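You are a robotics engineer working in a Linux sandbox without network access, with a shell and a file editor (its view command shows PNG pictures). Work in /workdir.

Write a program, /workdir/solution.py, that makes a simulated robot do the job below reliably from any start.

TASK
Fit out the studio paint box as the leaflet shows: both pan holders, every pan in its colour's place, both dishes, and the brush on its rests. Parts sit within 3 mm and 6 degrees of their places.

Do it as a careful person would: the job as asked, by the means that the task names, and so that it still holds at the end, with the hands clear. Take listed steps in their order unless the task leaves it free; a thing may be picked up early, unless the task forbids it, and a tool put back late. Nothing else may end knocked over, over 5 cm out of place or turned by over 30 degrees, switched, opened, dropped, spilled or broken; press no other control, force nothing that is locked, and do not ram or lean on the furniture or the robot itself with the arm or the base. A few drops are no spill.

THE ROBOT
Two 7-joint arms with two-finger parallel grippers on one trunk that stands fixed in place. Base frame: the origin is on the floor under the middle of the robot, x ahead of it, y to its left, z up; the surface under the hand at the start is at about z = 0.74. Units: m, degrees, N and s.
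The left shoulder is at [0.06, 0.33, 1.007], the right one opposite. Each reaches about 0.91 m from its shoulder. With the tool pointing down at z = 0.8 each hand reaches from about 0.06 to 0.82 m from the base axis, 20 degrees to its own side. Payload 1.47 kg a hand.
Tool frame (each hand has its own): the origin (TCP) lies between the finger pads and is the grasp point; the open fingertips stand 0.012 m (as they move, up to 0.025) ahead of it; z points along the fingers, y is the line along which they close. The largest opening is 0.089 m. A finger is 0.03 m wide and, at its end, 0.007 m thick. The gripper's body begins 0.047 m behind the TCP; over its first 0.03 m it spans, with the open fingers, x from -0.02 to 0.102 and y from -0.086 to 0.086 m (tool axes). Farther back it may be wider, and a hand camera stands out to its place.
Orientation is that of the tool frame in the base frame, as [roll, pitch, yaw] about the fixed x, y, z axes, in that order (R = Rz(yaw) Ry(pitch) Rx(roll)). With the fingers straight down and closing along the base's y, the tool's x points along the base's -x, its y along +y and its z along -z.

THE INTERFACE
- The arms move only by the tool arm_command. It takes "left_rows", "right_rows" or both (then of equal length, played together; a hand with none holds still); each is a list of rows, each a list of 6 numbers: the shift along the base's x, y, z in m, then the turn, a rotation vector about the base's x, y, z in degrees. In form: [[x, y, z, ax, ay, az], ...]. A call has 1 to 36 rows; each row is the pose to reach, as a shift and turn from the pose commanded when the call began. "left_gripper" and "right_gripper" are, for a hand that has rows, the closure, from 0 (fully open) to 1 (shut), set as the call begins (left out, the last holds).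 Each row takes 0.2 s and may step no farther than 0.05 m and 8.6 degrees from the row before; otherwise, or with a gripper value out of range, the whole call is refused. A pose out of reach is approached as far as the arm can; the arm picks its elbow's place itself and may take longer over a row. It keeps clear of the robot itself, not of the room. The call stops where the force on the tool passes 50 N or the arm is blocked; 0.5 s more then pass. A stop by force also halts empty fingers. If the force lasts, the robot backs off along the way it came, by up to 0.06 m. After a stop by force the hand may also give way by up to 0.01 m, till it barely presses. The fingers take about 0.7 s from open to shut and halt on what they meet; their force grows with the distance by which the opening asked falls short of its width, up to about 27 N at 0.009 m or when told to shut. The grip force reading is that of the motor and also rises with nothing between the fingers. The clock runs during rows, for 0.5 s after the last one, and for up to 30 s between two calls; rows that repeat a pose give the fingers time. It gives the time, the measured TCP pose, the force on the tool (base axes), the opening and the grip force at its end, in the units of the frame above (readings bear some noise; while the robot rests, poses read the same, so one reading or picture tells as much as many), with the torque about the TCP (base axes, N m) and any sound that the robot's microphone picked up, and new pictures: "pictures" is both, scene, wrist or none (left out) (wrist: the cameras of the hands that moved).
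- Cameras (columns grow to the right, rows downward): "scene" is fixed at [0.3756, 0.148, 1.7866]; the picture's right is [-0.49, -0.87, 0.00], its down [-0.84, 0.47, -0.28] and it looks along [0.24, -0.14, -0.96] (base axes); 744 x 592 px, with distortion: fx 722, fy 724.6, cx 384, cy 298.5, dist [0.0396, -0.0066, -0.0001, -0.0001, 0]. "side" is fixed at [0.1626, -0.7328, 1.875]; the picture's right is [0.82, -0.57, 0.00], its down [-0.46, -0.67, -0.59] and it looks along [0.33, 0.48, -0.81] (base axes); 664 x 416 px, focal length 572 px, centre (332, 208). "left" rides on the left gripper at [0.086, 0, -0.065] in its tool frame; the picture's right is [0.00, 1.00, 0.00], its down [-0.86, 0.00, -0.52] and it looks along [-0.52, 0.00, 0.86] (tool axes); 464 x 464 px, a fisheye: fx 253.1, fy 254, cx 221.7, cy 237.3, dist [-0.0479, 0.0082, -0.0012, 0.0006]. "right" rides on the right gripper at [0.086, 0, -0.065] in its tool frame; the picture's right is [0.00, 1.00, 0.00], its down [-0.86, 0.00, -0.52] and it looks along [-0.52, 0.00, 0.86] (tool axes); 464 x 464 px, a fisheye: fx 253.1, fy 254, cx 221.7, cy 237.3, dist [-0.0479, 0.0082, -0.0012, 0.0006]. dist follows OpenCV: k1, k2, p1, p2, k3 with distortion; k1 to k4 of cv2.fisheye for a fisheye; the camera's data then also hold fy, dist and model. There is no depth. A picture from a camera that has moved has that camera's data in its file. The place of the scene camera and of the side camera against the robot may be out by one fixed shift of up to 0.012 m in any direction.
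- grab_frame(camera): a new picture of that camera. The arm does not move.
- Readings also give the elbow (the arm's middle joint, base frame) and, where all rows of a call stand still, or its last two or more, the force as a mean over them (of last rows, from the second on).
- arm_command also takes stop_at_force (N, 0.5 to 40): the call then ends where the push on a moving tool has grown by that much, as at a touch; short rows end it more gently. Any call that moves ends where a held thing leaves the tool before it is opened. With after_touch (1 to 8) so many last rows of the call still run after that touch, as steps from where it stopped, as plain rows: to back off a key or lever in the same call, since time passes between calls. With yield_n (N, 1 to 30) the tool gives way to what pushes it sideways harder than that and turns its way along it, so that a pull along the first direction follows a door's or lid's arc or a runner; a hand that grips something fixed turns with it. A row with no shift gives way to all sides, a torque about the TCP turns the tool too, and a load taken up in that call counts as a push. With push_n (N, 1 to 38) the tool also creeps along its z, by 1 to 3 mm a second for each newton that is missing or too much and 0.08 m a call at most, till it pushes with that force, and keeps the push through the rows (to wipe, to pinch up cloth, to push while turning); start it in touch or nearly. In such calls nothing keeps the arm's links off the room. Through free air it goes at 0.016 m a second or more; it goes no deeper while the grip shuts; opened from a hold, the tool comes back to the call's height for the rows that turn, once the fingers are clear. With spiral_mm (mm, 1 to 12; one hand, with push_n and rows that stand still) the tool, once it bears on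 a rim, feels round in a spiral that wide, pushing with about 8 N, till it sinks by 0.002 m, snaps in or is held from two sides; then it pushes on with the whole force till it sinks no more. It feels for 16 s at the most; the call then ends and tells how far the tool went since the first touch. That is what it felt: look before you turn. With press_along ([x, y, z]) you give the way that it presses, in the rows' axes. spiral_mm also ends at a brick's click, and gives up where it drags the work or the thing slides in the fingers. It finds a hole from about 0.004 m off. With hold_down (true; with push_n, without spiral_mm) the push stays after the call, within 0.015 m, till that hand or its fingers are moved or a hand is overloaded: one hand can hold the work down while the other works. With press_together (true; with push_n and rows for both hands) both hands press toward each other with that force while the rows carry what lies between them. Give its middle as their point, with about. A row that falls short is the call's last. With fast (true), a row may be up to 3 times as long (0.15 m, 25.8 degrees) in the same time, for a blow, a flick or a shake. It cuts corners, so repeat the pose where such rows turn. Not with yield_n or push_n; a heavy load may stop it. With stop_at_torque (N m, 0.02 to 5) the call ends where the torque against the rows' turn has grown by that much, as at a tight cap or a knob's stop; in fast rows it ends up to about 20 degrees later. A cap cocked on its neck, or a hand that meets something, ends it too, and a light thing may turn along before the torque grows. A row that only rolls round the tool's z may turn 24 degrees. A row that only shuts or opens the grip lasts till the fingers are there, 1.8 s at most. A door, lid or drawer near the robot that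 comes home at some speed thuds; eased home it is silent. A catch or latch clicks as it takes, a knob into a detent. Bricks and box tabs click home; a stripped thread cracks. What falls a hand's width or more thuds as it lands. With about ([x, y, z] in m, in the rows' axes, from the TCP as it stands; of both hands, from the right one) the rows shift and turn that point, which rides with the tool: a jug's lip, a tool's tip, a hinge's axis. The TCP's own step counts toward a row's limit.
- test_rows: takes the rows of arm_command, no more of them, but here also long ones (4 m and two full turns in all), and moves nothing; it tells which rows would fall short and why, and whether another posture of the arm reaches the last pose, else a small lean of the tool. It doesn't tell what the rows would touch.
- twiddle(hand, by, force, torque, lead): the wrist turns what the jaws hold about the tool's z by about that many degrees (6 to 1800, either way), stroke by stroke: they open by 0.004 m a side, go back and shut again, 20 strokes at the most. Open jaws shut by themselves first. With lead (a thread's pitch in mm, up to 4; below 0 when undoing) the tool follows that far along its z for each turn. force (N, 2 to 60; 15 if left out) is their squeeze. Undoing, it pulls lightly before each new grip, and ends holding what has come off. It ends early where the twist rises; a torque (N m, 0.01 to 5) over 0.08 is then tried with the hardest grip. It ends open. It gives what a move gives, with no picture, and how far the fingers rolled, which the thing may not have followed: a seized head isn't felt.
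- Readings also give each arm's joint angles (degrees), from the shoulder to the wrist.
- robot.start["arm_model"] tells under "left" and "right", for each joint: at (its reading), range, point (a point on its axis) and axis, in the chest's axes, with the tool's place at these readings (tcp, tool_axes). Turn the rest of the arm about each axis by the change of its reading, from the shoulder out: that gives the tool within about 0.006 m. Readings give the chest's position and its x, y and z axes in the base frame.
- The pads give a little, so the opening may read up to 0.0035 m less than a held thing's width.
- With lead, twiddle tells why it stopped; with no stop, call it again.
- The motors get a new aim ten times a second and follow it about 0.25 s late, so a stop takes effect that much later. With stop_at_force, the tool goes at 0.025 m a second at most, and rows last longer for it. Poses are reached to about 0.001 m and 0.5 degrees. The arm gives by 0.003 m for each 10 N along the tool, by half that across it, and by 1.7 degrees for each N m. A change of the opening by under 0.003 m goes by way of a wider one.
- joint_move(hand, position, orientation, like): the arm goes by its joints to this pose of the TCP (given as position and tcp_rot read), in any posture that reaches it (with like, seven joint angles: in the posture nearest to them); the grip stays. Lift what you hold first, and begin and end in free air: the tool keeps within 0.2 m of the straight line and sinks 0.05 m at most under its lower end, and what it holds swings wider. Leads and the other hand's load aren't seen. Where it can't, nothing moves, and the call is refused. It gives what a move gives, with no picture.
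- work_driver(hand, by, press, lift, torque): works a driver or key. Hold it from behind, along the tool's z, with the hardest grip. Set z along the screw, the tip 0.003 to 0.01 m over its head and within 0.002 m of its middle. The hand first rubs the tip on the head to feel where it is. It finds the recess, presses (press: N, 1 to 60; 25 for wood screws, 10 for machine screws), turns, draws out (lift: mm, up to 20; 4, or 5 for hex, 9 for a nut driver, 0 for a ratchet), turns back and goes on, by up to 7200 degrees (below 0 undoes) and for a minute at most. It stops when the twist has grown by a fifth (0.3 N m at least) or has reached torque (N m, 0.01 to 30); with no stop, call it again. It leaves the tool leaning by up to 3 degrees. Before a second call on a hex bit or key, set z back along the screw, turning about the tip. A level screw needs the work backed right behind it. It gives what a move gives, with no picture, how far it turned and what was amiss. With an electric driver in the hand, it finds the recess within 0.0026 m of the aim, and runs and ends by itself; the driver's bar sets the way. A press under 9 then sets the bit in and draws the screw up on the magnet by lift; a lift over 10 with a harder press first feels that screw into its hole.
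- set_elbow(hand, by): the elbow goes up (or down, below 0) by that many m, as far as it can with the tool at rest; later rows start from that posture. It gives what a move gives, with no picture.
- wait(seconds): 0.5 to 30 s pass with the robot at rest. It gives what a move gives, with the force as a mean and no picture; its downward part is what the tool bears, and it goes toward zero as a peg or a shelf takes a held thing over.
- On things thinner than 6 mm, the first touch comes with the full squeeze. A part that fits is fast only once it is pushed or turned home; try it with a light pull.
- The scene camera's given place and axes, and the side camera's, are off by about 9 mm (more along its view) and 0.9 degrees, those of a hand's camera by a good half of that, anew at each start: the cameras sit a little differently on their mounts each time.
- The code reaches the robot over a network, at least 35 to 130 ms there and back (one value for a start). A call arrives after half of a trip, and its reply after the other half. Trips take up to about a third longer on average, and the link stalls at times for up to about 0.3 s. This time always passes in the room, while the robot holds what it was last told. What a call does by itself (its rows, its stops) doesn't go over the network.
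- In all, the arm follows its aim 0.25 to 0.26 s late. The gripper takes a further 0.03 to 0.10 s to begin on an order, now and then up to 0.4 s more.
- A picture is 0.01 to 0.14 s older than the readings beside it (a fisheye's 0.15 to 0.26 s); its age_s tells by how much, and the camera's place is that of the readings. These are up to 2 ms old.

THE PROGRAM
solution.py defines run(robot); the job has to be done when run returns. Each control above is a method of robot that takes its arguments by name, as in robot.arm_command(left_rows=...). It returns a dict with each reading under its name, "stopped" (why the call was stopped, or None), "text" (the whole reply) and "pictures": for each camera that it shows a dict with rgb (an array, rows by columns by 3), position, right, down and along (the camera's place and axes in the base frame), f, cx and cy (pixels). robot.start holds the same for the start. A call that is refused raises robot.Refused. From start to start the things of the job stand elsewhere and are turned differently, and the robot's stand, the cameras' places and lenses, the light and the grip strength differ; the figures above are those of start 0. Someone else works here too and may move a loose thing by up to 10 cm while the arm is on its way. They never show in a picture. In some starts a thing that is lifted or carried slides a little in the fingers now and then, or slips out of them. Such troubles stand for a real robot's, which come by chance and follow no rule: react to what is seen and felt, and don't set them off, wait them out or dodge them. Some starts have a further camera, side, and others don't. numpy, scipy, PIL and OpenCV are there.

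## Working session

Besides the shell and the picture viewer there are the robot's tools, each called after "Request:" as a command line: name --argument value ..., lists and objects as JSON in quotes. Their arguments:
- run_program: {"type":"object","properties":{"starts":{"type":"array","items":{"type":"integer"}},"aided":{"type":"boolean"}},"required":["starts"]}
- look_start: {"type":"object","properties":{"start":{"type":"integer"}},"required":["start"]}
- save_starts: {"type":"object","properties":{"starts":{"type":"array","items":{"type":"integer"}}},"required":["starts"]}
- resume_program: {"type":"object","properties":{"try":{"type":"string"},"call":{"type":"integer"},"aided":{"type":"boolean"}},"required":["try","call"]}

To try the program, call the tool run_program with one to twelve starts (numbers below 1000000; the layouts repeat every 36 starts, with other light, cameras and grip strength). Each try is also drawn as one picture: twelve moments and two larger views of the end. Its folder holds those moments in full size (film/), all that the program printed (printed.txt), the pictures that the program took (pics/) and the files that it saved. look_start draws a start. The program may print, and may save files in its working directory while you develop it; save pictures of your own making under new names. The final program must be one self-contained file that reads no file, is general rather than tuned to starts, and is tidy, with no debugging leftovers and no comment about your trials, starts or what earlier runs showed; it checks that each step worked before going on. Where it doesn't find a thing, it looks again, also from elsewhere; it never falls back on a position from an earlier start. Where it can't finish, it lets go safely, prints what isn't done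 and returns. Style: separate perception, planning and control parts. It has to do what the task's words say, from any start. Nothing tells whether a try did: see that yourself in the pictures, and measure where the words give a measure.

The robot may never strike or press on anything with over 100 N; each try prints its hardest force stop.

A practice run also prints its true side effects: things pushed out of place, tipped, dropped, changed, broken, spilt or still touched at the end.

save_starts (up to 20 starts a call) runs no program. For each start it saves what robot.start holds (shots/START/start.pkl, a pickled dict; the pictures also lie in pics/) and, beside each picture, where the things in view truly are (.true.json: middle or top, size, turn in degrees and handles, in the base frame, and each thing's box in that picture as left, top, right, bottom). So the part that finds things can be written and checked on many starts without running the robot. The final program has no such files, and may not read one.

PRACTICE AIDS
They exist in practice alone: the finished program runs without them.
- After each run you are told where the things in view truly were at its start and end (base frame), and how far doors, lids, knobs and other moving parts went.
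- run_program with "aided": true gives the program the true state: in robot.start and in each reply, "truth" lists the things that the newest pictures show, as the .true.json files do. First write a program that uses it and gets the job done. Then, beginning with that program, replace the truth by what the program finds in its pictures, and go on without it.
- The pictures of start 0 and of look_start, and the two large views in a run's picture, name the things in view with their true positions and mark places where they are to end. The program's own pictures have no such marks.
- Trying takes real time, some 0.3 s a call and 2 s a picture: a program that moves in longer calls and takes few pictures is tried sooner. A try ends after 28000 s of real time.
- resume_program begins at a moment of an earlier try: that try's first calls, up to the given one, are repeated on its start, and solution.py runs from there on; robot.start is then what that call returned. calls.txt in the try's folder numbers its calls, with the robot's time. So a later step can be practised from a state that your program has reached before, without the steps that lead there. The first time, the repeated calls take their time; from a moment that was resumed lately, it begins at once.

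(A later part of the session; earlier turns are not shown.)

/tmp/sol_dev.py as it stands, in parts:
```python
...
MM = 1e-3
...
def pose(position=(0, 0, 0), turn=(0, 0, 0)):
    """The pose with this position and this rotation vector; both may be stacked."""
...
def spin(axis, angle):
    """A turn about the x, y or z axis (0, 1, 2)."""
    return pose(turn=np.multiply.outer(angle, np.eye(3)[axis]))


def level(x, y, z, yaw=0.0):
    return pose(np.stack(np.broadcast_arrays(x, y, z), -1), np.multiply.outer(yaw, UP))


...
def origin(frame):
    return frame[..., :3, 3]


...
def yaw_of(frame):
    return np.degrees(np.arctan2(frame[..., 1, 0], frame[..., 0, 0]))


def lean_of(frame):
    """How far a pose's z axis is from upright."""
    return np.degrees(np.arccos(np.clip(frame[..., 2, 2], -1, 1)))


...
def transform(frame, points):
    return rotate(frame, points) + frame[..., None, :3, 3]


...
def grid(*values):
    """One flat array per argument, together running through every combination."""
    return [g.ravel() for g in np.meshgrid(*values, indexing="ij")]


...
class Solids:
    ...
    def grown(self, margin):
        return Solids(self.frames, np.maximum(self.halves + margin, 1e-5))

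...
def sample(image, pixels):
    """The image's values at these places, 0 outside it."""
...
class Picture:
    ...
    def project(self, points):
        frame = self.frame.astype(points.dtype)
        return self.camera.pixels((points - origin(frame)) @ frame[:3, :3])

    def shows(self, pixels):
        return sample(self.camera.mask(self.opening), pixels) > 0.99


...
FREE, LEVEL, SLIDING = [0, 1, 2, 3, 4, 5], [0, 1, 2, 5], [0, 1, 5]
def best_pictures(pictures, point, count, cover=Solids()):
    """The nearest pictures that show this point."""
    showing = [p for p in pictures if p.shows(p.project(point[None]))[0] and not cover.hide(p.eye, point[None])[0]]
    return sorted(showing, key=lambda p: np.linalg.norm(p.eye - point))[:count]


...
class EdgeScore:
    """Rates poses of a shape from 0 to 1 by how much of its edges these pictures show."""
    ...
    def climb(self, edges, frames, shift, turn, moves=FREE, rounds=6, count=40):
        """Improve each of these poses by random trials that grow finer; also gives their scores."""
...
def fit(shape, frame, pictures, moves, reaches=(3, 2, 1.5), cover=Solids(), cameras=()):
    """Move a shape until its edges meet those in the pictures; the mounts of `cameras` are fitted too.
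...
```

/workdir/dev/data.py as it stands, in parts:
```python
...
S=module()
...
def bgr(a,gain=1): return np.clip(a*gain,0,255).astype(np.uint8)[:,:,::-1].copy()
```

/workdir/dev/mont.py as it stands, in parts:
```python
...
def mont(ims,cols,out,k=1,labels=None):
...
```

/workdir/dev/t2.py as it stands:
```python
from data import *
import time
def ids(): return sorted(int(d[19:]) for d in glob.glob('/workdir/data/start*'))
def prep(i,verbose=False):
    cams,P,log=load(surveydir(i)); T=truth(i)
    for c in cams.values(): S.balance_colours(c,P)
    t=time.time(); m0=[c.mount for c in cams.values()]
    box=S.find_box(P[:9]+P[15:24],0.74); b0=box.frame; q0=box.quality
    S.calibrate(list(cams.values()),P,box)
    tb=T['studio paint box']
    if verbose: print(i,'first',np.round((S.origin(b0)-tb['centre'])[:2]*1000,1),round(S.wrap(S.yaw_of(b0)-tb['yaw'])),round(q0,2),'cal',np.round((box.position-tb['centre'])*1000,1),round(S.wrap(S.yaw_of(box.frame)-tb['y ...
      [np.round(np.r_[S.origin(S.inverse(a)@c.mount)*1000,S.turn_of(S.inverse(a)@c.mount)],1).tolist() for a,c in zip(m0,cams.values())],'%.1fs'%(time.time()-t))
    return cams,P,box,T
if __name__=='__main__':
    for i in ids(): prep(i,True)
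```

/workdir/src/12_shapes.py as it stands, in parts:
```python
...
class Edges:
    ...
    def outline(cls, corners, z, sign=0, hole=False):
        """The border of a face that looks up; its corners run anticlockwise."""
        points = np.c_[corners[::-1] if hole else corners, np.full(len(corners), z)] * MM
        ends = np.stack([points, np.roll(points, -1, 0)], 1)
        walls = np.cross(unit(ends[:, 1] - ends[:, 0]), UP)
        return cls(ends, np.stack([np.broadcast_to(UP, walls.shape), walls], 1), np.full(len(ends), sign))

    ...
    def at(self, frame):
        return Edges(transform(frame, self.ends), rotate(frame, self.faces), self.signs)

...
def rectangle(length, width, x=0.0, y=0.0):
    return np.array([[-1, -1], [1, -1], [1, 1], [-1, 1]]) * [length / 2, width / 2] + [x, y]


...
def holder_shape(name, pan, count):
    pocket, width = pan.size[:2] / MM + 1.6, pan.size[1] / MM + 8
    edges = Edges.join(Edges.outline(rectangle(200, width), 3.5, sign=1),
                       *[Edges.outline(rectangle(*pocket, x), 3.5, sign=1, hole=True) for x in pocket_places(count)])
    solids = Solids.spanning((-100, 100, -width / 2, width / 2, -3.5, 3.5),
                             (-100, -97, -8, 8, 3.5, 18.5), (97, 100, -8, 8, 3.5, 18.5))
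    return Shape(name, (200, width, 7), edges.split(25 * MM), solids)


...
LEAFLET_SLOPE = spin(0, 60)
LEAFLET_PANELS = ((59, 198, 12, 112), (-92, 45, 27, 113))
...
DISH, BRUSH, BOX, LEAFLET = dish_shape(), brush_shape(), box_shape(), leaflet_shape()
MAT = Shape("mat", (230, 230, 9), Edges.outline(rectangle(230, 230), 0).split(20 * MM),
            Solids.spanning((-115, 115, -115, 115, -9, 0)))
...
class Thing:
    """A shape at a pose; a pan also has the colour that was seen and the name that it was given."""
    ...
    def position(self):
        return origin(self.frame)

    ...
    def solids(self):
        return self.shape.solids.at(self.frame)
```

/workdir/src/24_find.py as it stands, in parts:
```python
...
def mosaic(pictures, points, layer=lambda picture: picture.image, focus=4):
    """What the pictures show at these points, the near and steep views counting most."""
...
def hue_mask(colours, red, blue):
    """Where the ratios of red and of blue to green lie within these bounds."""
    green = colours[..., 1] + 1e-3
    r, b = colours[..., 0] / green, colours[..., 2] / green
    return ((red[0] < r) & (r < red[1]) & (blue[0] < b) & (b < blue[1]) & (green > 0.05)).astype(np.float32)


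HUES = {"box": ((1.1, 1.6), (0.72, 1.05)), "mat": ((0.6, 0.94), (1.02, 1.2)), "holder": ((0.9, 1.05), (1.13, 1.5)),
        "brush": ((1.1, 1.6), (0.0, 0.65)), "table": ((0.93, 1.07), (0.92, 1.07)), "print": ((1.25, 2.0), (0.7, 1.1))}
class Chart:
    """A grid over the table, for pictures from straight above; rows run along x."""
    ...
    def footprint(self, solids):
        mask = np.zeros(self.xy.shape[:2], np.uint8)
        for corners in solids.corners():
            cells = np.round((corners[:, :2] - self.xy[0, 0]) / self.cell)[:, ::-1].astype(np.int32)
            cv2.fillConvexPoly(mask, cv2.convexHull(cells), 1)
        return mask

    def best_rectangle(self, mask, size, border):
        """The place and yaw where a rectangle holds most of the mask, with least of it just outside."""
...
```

```bash
cd /workdir; python3 - <<'E'
import re
p='src/12_shapes.py'; s=open(p).read()
s=s.replace('Edges.outline(rectangle(200, width), 3.5, sign=1)','Edges.outline(rectangle(200, width), 4, sign=1)').replace('x), 3.5, sign=1, hole','x), 4, sign=1, hole')
s=s.replace('''width / 2, -3.5, 3.5),
                             (-100, -97, -8, 8, 3.5, 18.5), (97, 100, -8, 8, 3.5, 18.5))''','''width / 2, -4, 4),
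                             (-100, -97, -8, 8, 4, 18), (97, 100, -8, 8, 4, 18))''').replace('(200, width, 7)','(200, width, 8)').replace('17.5','18')
open(p,'w').write(s)
E
cat >> src/24_find.py <<'E'
def find_mats(pictures, table):
    chart = Chart(4 * MM)
    top = table + MAT.size[2]
    colours = mosaic(pictures, chart.points(top))
    mask = np.maximum(hue_mask(colours, *HUES["mat"]), hue_mask(colours, *HUES["holder"]))
    mats = []
    while True:
        cover, place, yaw = chart.best_rectangle(mask, MAT.size, 16 * MM)
        if cover < 0.5:
            return mats
        frame = level(*place, top, yaw)
        mats.append(Thing(MAT, *fit(MAT, frame, best_pictures(pictures, origin(frame), 8), SLIDING, (10, 6, 3, 2))))
        mask[chart.footprint(mats[-1].solids) > 0] = 0


def find_leaflet(pictures, table):
    """Slide the board's plane away from the robot until its two large brown panels appear on it."""
    cell = 6 * MM
    depths, sideways, heights = np.arange(0.6, 1.0, cell), np.arange(-0.5, 0.5, cell), np.arange(0, 0.13, cell)
    boards = level(depths, 0, table, -90)
    u, v = np.meshgrid(sideways, heights)
    points = transform(boards @ LEAFLET_SLOPE, np.c_[u.ravel(), v.ravel(), 0 * u.ravel()])
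    brown = mosaic(pictures, points, lambda p: hue_mask(p.image, *HUES["print"])[..., None].repeat(2, 2), focus=2)
    u, v = np.meshgrid(np.arange(-35, 36) * cell / MM, heights / MM)
    panels = sum((x0 < u) & (u < x1) & (y0 < v) & (v < y1) for x0, x1, y0, y1 in LEAFLET_PANELS).astype(np.float32)
    fits = np.array([cv2.matchTemplate(layer, panels - panels.mean(), cv2.TM_CCORR)[0]
                     for layer in brown[..., 0].reshape(len(depths), len(heights), -1).astype(np.float32)])
    i, j = np.unravel_index(fits.argmax(), fits.shape)
    frame = boards[i] @ pose([sideways[j + 35], 0, 0])
    views = best_pictures(pictures, origin(frame @ LEAFLET_SLOPE @ pose([0.05, 0.06, 0])), 6)
    frames, _ = EdgeScore(views, width=3).climb(LEAFLET.edges, frame[None], 6 * MM, 2, SLIDING, count=150)
    leaflet = Thing(LEAFLET, *fit(LEAFLET, frames[0], views, SLIDING, (5, 3, 2)))
    return leaflet if leaflet.quality > 0.3 else None


def find_long_thing(shapes, hue, pictures, scene, count):
    """Holders or the brush: long patches of their colour, each then matched in every way it can lie."""
    chart = Chart(3 * MM)
    hidden = chart.footprint(scene.leaflet.solids) > 0
    masks = {z: hue_mask(mosaic(pictures, chart.points(z)), *HUES[hue]) * ~hidden
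             for z in scene.table + np.array([12, 25]) * MM}
    found = []
    for _ in range(count + 1):
        cover, place, yaw, z = max((*chart.best_rectangle(mask, shapes[-1].size, 12 * MM), z) for z, mask in masks.items())
        if cover < 0.2 or len(found) == count:
            break
        views = best_pictures(pictures, np.r_[place, z], 5)
        thing = max((match_long_thing(shape, level(*place, z, yaw), views) for shape in shapes), key=lambda t: t.quality)
        if thing.quality > 0.4:
            found.append(thing)
        for mask in masks.values():
            mask[chart.footprint(shapes[-1].solids.at(level(*place, z, yaw)).grown(8 * MM)) > 0] = 0
    return found


def match_long_thing(shape, guess, views):
    along, lift, flip = grid(np.arange(-12, 13, 6) * MM, np.array([-8, -2]) * MM, [0, 180])
    frames = guess @ pose(np.c_[along, 0 * along, lift]) @ spin(2, flip)
    frames, scores = EdgeScore(views, width=2.2).climb(shape.edges, frames, 2.5 * MM, 1.5, LEVEL, rounds=4, count=20)
    score = EdgeScore(views)
    frames, scores = score.climb(shape.edges, frames[np.argsort(-scores)[:4]], 1.5 * MM, 1.5)
    frame, _ = fit(shape, frames[scores.argmax()], views, FREE)
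    return Thing(shape, frame, score(shape.edges, frame))


E
cat > dev/t3.py <<'E'
from t2 import *
from types import SimpleNamespace as NS
for i in ids():
    cams,P,box,T=prep(i); table=box.position[2]-.018; t=time.time()
    mats=S.find_mats(P,table); t1=time.time(); L=S.find_leaflet(P,table); t2=time.time()
    f=lambda t:(np.round(t.position*1000,1).tolist(),round(float(S.yaw_of(t.frame)),1),round(float(S.lean_of(t.frame)),1),round(float(t.quality),2))
    m=S.fit(S.MAT,mats[0].frame,S.best_pictures(P,mats[0].position,8),S.LEVEL)[0]
    print(i,'table %.1f matz %.1f'%(table*1000,m[2,3]*1000),[f(m) for m in mats],'leaf',L and f(L))
    sc=NS(leaflet=L,table=table)
    H=S.find_long_thing(S.HOLDERS,'holder',P,sc,2); t3=time.time(); B=S.find_long_thing([S.BRUSH],'brush',P,sc,1)
    print('   ',[(h.shape.name[:4],f(h)) for h in H+B],np.round(np.diff([t,t1,t2,t3,time.time()]),1))
E
cd dev; python3 t3.py
```

```text
0 table 738.8 matz 748.1 [([690.3, 212.5, 747.8], 89.9, 0.0, 0.79), ([690.3, -311.8, 747.8], 90.1, 0.0, 0.92)] leaf ([835.7, -49.0, 738.8], -89.3, 0.0, 0.37)
    [('half', ([790.8, 215.1, 756.3], -89.9, 5.2, 0.52)), ('full', ([728.1, 212.3, 762.4], 90.0, 0.2, 0.74)), ('brus', ([783.4, -311.6, 756.0], -89.6, 10.7, 0.7))] [0.7 0.7 3.4 2.2]
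3 table 739.2 matz 748.6 [([639.9, 262.4, 748.2], -0.0, 0.0, 0.83), ([650.9, -279.8, 748.2], 88.9, 0.0, 0.9)] leaf ([784.4, 0.7, 739.2], -89.6, 0.0, 0.46)
    [('half', ([739.9, 262.4, 762.5], -89.9, 0.8, 0.76)), ('full', ([677.8, 262.3, 762.7], 90.0, 0.4, 0.74)), ('brus', ([742.4, -279.2, 756.2], -92.0, 18.5, 0.73))] [0.8 1.  3.5 2.3]
4 table 738.9 matz 748.2 [([690.4, 212.5, 747.9], 0.0, 0.0, 0.74), ([690.3, -311.5, 747.9], 0.0, 0.0, 0.89)] leaf ([835.5, -48.3, 738.9], -89.5, 0.0, 0.57)
    [('half', ([791.5, 215.8, 756.0], 90.3, 11.8, 0.56)), ('full', ([728.1, 212.4, 762.4], -90.0, 0.2, 0.71)), ('brus', ([781.7, -311.6, 761.4], -90.0, 3.0, 0.75))] [0.8 0.8 3.1 2.1]
6 table 739.1 matz 748.5 [([640.1, 262.5, 748.1], -0.0, 0.0, 0.85), ([626.9, -269.0, 748.1], 89.6, 0.0, 0.91)] leaf ([785.8, 1.1, 739.1], -90.1, 0.0, 0.33)
    [('half', ([739.8, 262.4, 762.6], 90.1, 0.8, 0.74)), ('full', ([677.9, 262.2, 762.5], 90.0, 0.3, 0.71)), ('brus', ([718.9, -269.6, 761.4], -91.0, 9.1, 0.71))] [0.8 0.7 3.1 2.3]
7 table 738.7 matz 748.0 [([690.0, 312.4, 747.7], 90.0, 0.0, 0.78), ([690.2, -211.8, 747.7], 90.0, 0.0, 0.93)] leaf ([835.7, 52.5, 738.7], -89.4, 0.0, 0.41)
    [('half', ([791.2, 317.6, 757.0], 90.1, 11.3, 0.55)), ('full', ([727.9, 312.3, 761.8], -90.0, 0.2, 0.73)), ('brus', ([782.3, -211.8, 761.4], -91.1, 9.7, 0.72))] [0.7 0.6 3.2 2.5]
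8 table 739.3 matz 748.0 [([640.1, 357.5, 748.3], 0.0, 0.0, 0.64), ([640.1, -162.0, 748.3], 0.0, 0.0, 0.93)] leaf ([784.3, 98.9, 739.3], -89.7, 0.0, 0.42)
    [('half', ([739.9, 362.0, 762.7], -90.0, 1.0, 0.72)), ('full', ([677.9, 362.1, 762.7], 90.0, 0.4, 0.69)), ('brus', ([732.0, -161.9, 763.4], -90.1, 18.8, 0.78))] [0.7 0.8 4.2 2.2]
9 table 738.7 matz 747.8 [([640.2, 212.4, 747.7], -0.0, 0.0, 0.85), ([640.3, -312.0, 747.7], 0.1, 0.0, 0.91)] leaf ([784.4, -48.0, 738.7], -89.6, 0.0, 0.53)
    [('half', ([743.0, 212.4, 762.2], -91.4, 0.1, 0.77)), ('full', ([678.0, 212.3, 762.0], 90.0, 0.5, 0.73)), ('brus', ([731.7, -309.2, 756.1], -90.3, 11.4, 0.75))] [0.8 0.7 3.3 2.4]
11 table 739.2 matz 748.5 [([690.1, 212.7, 748.2], -0.0, 0.0, 0.81), ([690.4, -312.0, 748.2], 90.0, 0.0, 0.91)] leaf ([826.2, -61.9, 739.2], -89.6, 0.0, 0.46)
    [('half', ([790.2, 212.4, 762.9], -89.9, 1.9, 0.72)), ('full', ([728.0, 212.5, 762.6], 90.0, 0.4, 0.73)), ('brus', ([783.7, -309.6, 750.9], -87.9, 6.5, 0.72))] [0.7 0.6 3.2 2. ]
14 table 739.1 matz 748.2 [([690.1, 212.5, 748.1], -0.1, 0.0, 0.78), ([690.3, -311.7, 748.1], 90.0, 0.0, 0.92)] leaf ([835.7, -47.8, 739.1], -89.5, 0.0, 0.4)
    [('half', ([791.4, 215.0, 756.1], 90.2, 7.8, 0.52)), ('full', ([728.1, 212.0, 762.6], -90.1, 0.2, 0.73)), ('brus', ([782.4, -312.0, 762.5], -91.0, 17.5, 0.74))] [0.7 0.6 3.  2. ]
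16 table 739.1 matz 748.5 [([690.0, 162.5, 748.1], 90.0, 0.0, 0.76), ([693.9, -371.1, 748.1], 89.2, 0.0, 0.96)] leaf ([835.8, -100.0, 739.1], -89.5, 0.0, 0.43)
    [('half', ([790.0, 162.4, 762.9], -90.0, 1.1, 0.7)), ('full', ([727.9, 162.3, 762.5], -90.0, 0.3, 0.73)), ('brus', ([785.8, -373.6, 757.3], -91.2, 11.7, 0.72))] [0.8 0.7 3.3 2.3]
19 table 738.7 matz 747.9 [([640.1, 358.0, 747.7], -0.1, 0.0, 0.52), ([639.9, -156.4, 747.7], 0.0, 0.0, 0.6)] leaf ([783.3, 94.9, 738.7], -90.9, 0.0, 0.44)
    [('half', ([739.7, 362.4, 762.1], -90.0, 0.4, 0.69)), ('full', ([677.6, 362.6, 762.2], -90.2, 0.4, 0.66)), ('brus', ([732.3, -161.7, 761.6], -90.1, 20.3, 0.77))] [0.8 0.8 3.3 2.2]
21 table 738.9 matz 748.3 [([640.0, -261.9, 747.9], -0.0, 0.0, 0.88), ([640.2, 262.3, 747.9], -0.0, 0.0, 0.79)] leaf ([784.5, 0.5, 738.9], -89.8, 0.0, 0.42)
    [('half', ([739.9, 262.3, 762.7], 90.0, 0.2, 0.68)), ('full', ([679.9, 269.3, 757.7], -90.0, 14.8, 0.42)), ('brus', ([732.1, -261.9, 762.3], -90.3, 14.5, 0.76))] [0.8 0.8 3.3 2.1]
22 table 739.0 matz 748.2 [([640.2, 262.4, 748.0], 0.0, 0.0, 0.76), ([640.4, -261.6, 748.0], 0.1, 0.0, 0.86)] leaf ([784.6, 1.7, 739.0], -89.6, 0.0, 0.45)
    [('half', ([740.0, 262.4, 762.5], 90.1, 0.7, 0.73)), ('full', ([678.0, 262.4, 762.4], 90.0, 0.5, 0.7)), ('brus', ([732.4, -261.7, 762.3], -90.0, 15.6, 0.77))] [0.7 0.7 3.3 2.1]
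26 table 738.9 matz 747.5 [([640.0, 207.2, 747.9], -0.1, 0.0, 0.57), ([640.4, -312.0, 747.9], 0.0, 0.0, 0.99)] leaf ([784.6, -49.5, 738.9], -89.7, 0.0, 0.42)
    [('half', ([739.9, 212.4, 762.1], -90.0, 0.3, 0.75)), ('full', ([677.8, 212.5, 762.2], -89.9, 0.2, 0.74)), ('brus', ([732.4, -311.1, 759.8], -89.4, 2.2, 0.76))] [0.9 0.9 3.3 1.8]
29 table 739.2 matz 748.5 [([639.9, 212.3, 748.2], 0.0, 0.0, 0.81), ([640.3, -311.8, 748.2], 0.0, 0.0, 1.0)] leaf ([784.2, -48.6, 739.2], -89.5, 0.0, 0.42)
    [('half', ([739.6, 212.2, 763.0], -89.9, 0.5, 0.71)), ('full', ([677.3, 212.4, 763.0], 89.7, 0.3, 0.7)), ('brus', ([732.1, -310.4, 760.4], -90.0, 3.5, 0.76))] [0.7 0.6 2.9 1.7]
```

```bash
cd /workdir/dev; cat > t4.py <<'E'
from t2 import *
cams,P,box,T=prep(3); table=box.position[2]-.018
F=S.level(0.7845,0,table,-90)@S.LEAFLET_SLOPE
u,v=np.meshgrid(np.arange(-.23,.23,.00025),np.arange(.14,-.015,-.00025))
pts=S.transform(F,np.stack([u,v,0*u],-1).reshape(-1,3)).reshape(u.shape+(3,)).astype(np.float32)
ims=[]
for p in (P[8],P[23],P[22]):
    im=bgr(S.sample(p.image,p.project(pts))*170)
    for x0,x1,y0,y1 in S.LEAFLET_PANELS+((-210,210,0,297),): cv2.rectangle(im,(int((x0+230)*4),int((140-y0)*4)),(int((x1+230)*4),int((140-y1)*4)),(0,255,0),1)
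    ims.append(im)
mont(ims,1,'/workdir/v/a.png')
E
python3 t4.py
```

```text
(no output)
```

View /workdir/v/a.png

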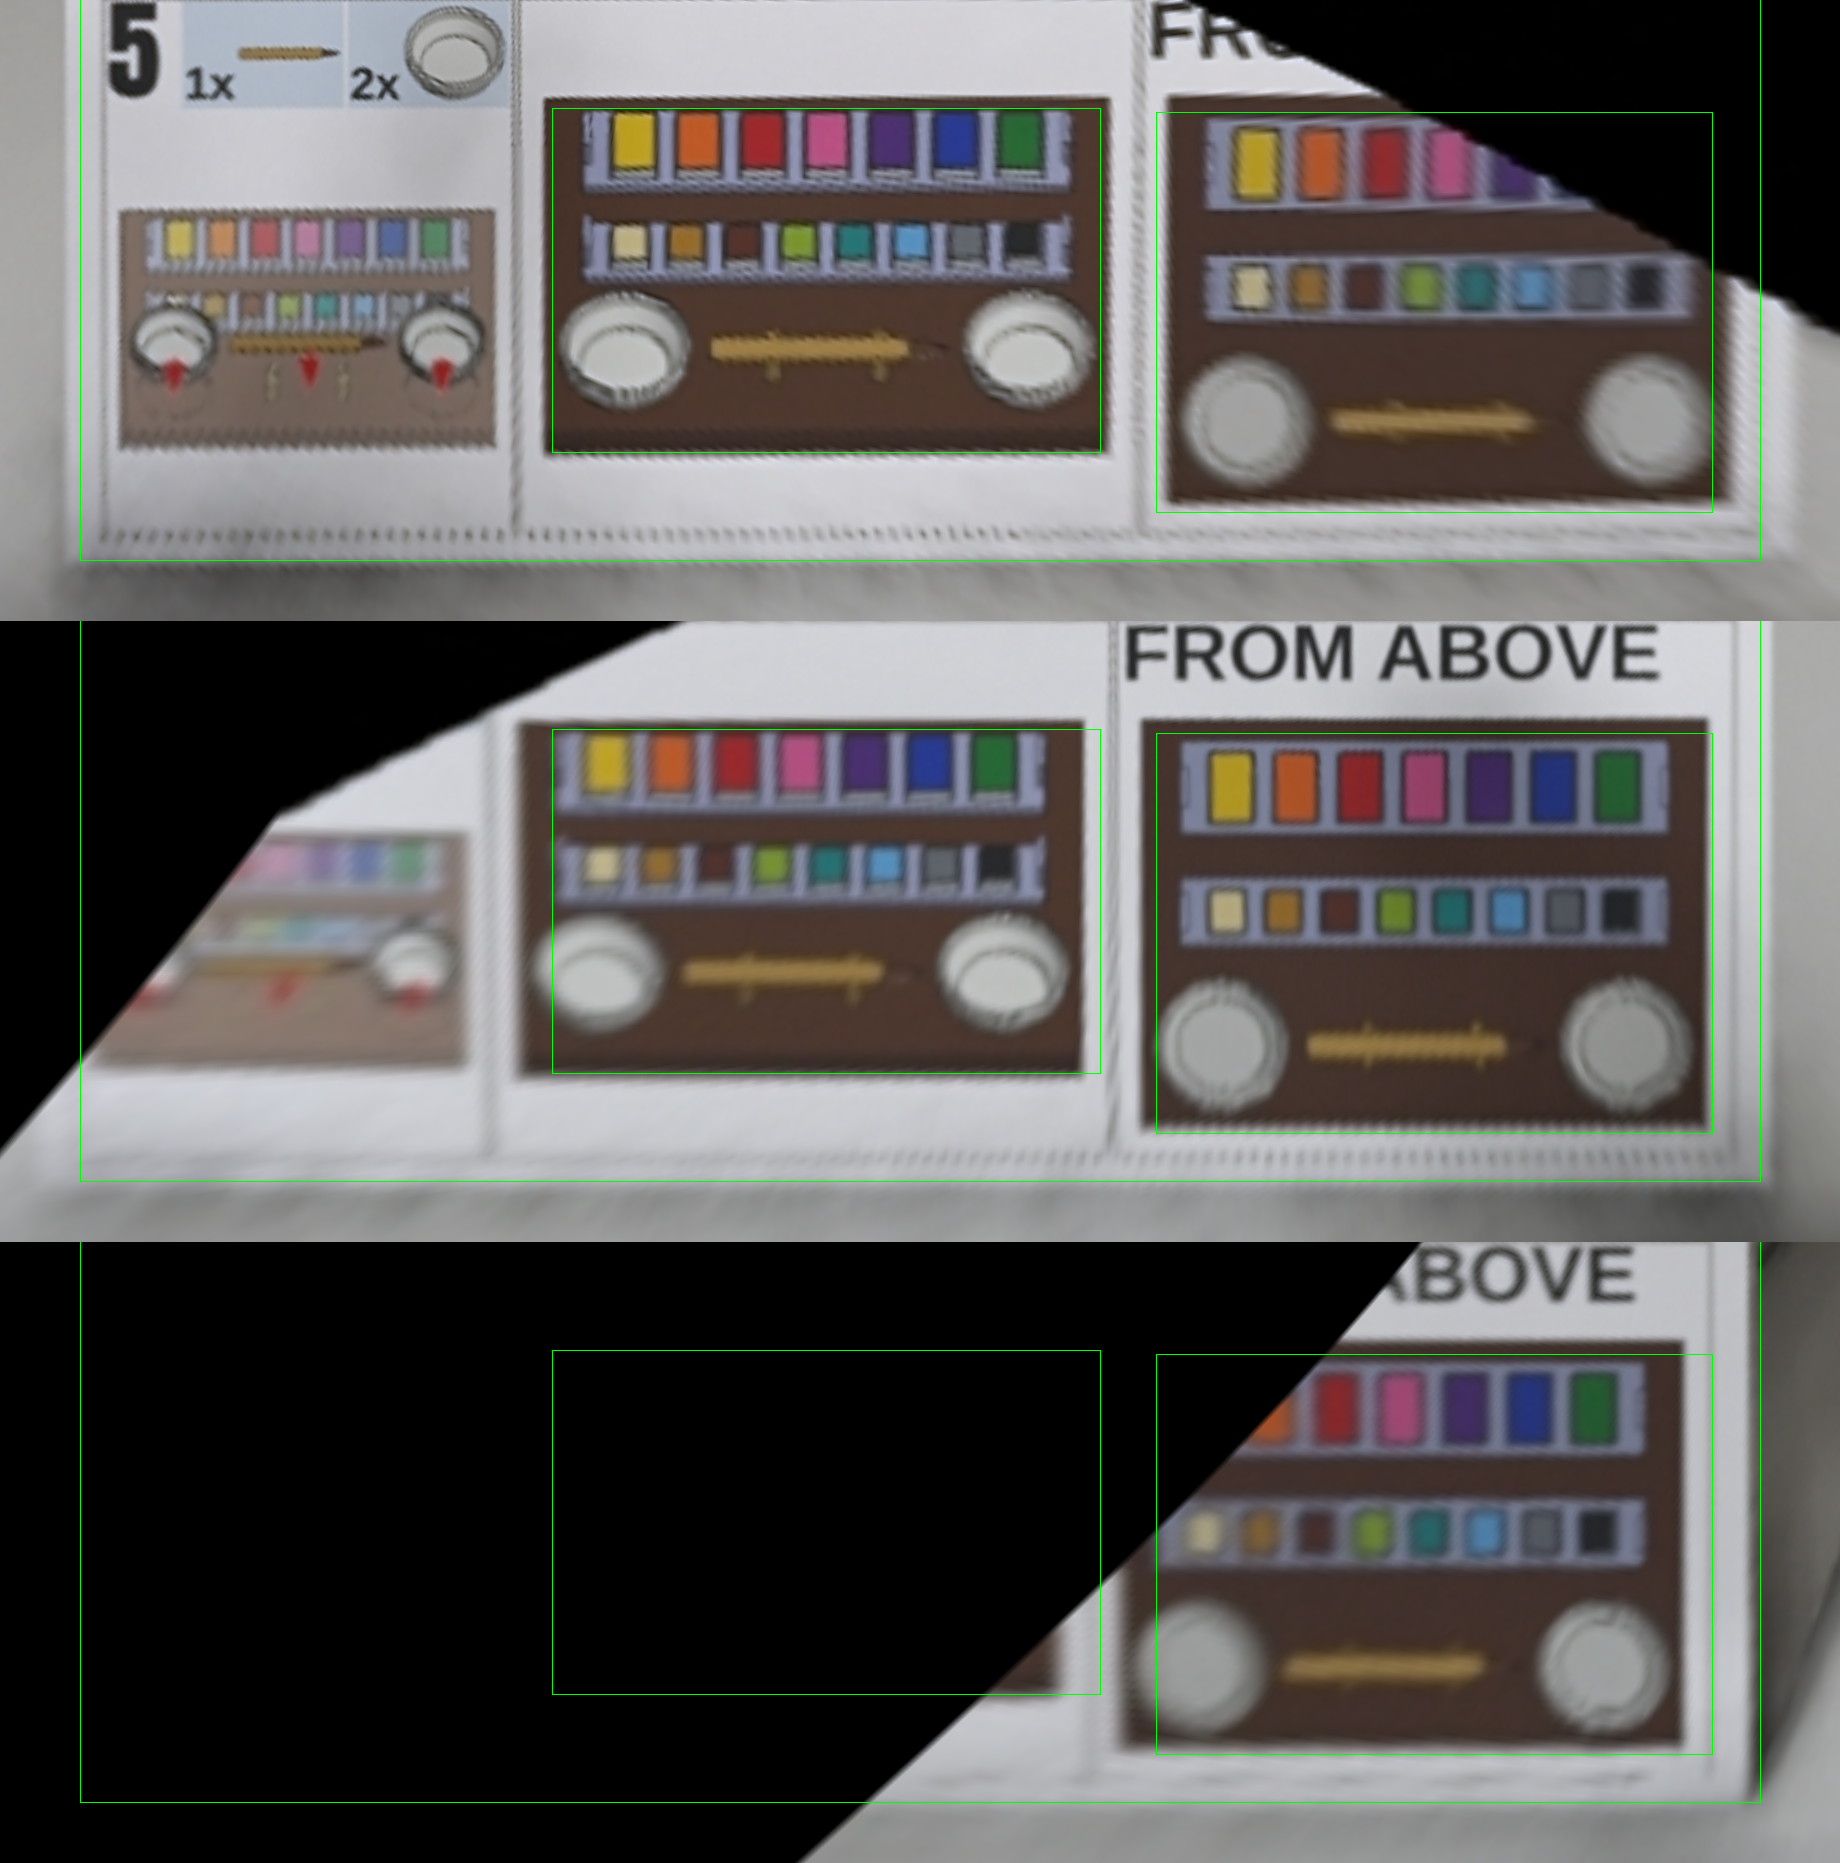

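```bash
cd /workdir/dev; cat > t4.py <<'E'
from t2 import *
from scipy.optimize import minimize
cams,P,box,T=prep(3); table=box.position[2]-.018
def pts(x,tilt,res,U=(-.23,.23),V=(.14,-.015)):
    F=S.level(x,0,table,-90)@S.spin(0,tilt)
    u,v=np.meshgrid(np.arange(*U,res),np.arange(*V,-res))
    return S.transform(F,np.stack([u,v,0*u],-1).reshape(-1,3)).reshape(u.shape+(3,)).astype(np.float32)
def cost(x):
    q=pts(x[0],x[1],.001,(-.1,.15),(.115,.01)); I=[cv2.GaussianBlur(S.sample(p.image,p.project(q)),(0,0),1) for p in (P[8],P[23])]
    m=P[8].shows(P[8].project(q))&P[23].shows(P[23].project(q)); a,b=I[0][m].ravel(),I[1][m].ravel(); return -np.corrcoef(a,b)[0,1]
r=minimize(cost,[.78,60],method='Nelder-Mead',options=dict(initial_simplex=[[.78,60],[.777,60],[.78,62]])); print(r.x,r.fun)
q=pts(*r.x,.00025); ims=[]
for p in (P[8],P[23]):
    g=S.sample(p.image,p.project(q)); im=bgr(g*170); ims.append(im)
    m=S.hue_mask(g,*S.HUES['print'])*(g[...,1]<.6); n,l,st,_=cv2.connectedComponentsWithStats(m.astype(np.uint8))
    for s in st[1:]:
        if s[4]>20000: print(s[0]/4-230,(s[0]+s[2])/4-230,140-(s[1]+s[3])/4,140-s[1]/4)
for k in range(-220,221,10): cv2.line(ims[1],((k+230)*4,600),((k+230)*4,620 if k%50 else 580),(0,0,255))
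for k in range(-10,140,10): cv2.line(ims[1],(1800,(140-k)*4),(1840 if k%50 else 1770,(140-k)*4),(0,0,255))
mont(ims,1,'/workdir/v/a.png')
E
python3 t4.py
```

```text
[ 0.77981981 60.00532195] -0.9913344451971282
58.0 191.5 22.75 120.5
-93.75 42.25 34.25 120.0
58.0 193.25 23.0 119.5
-92.25 42.25 36.0 119.0
```

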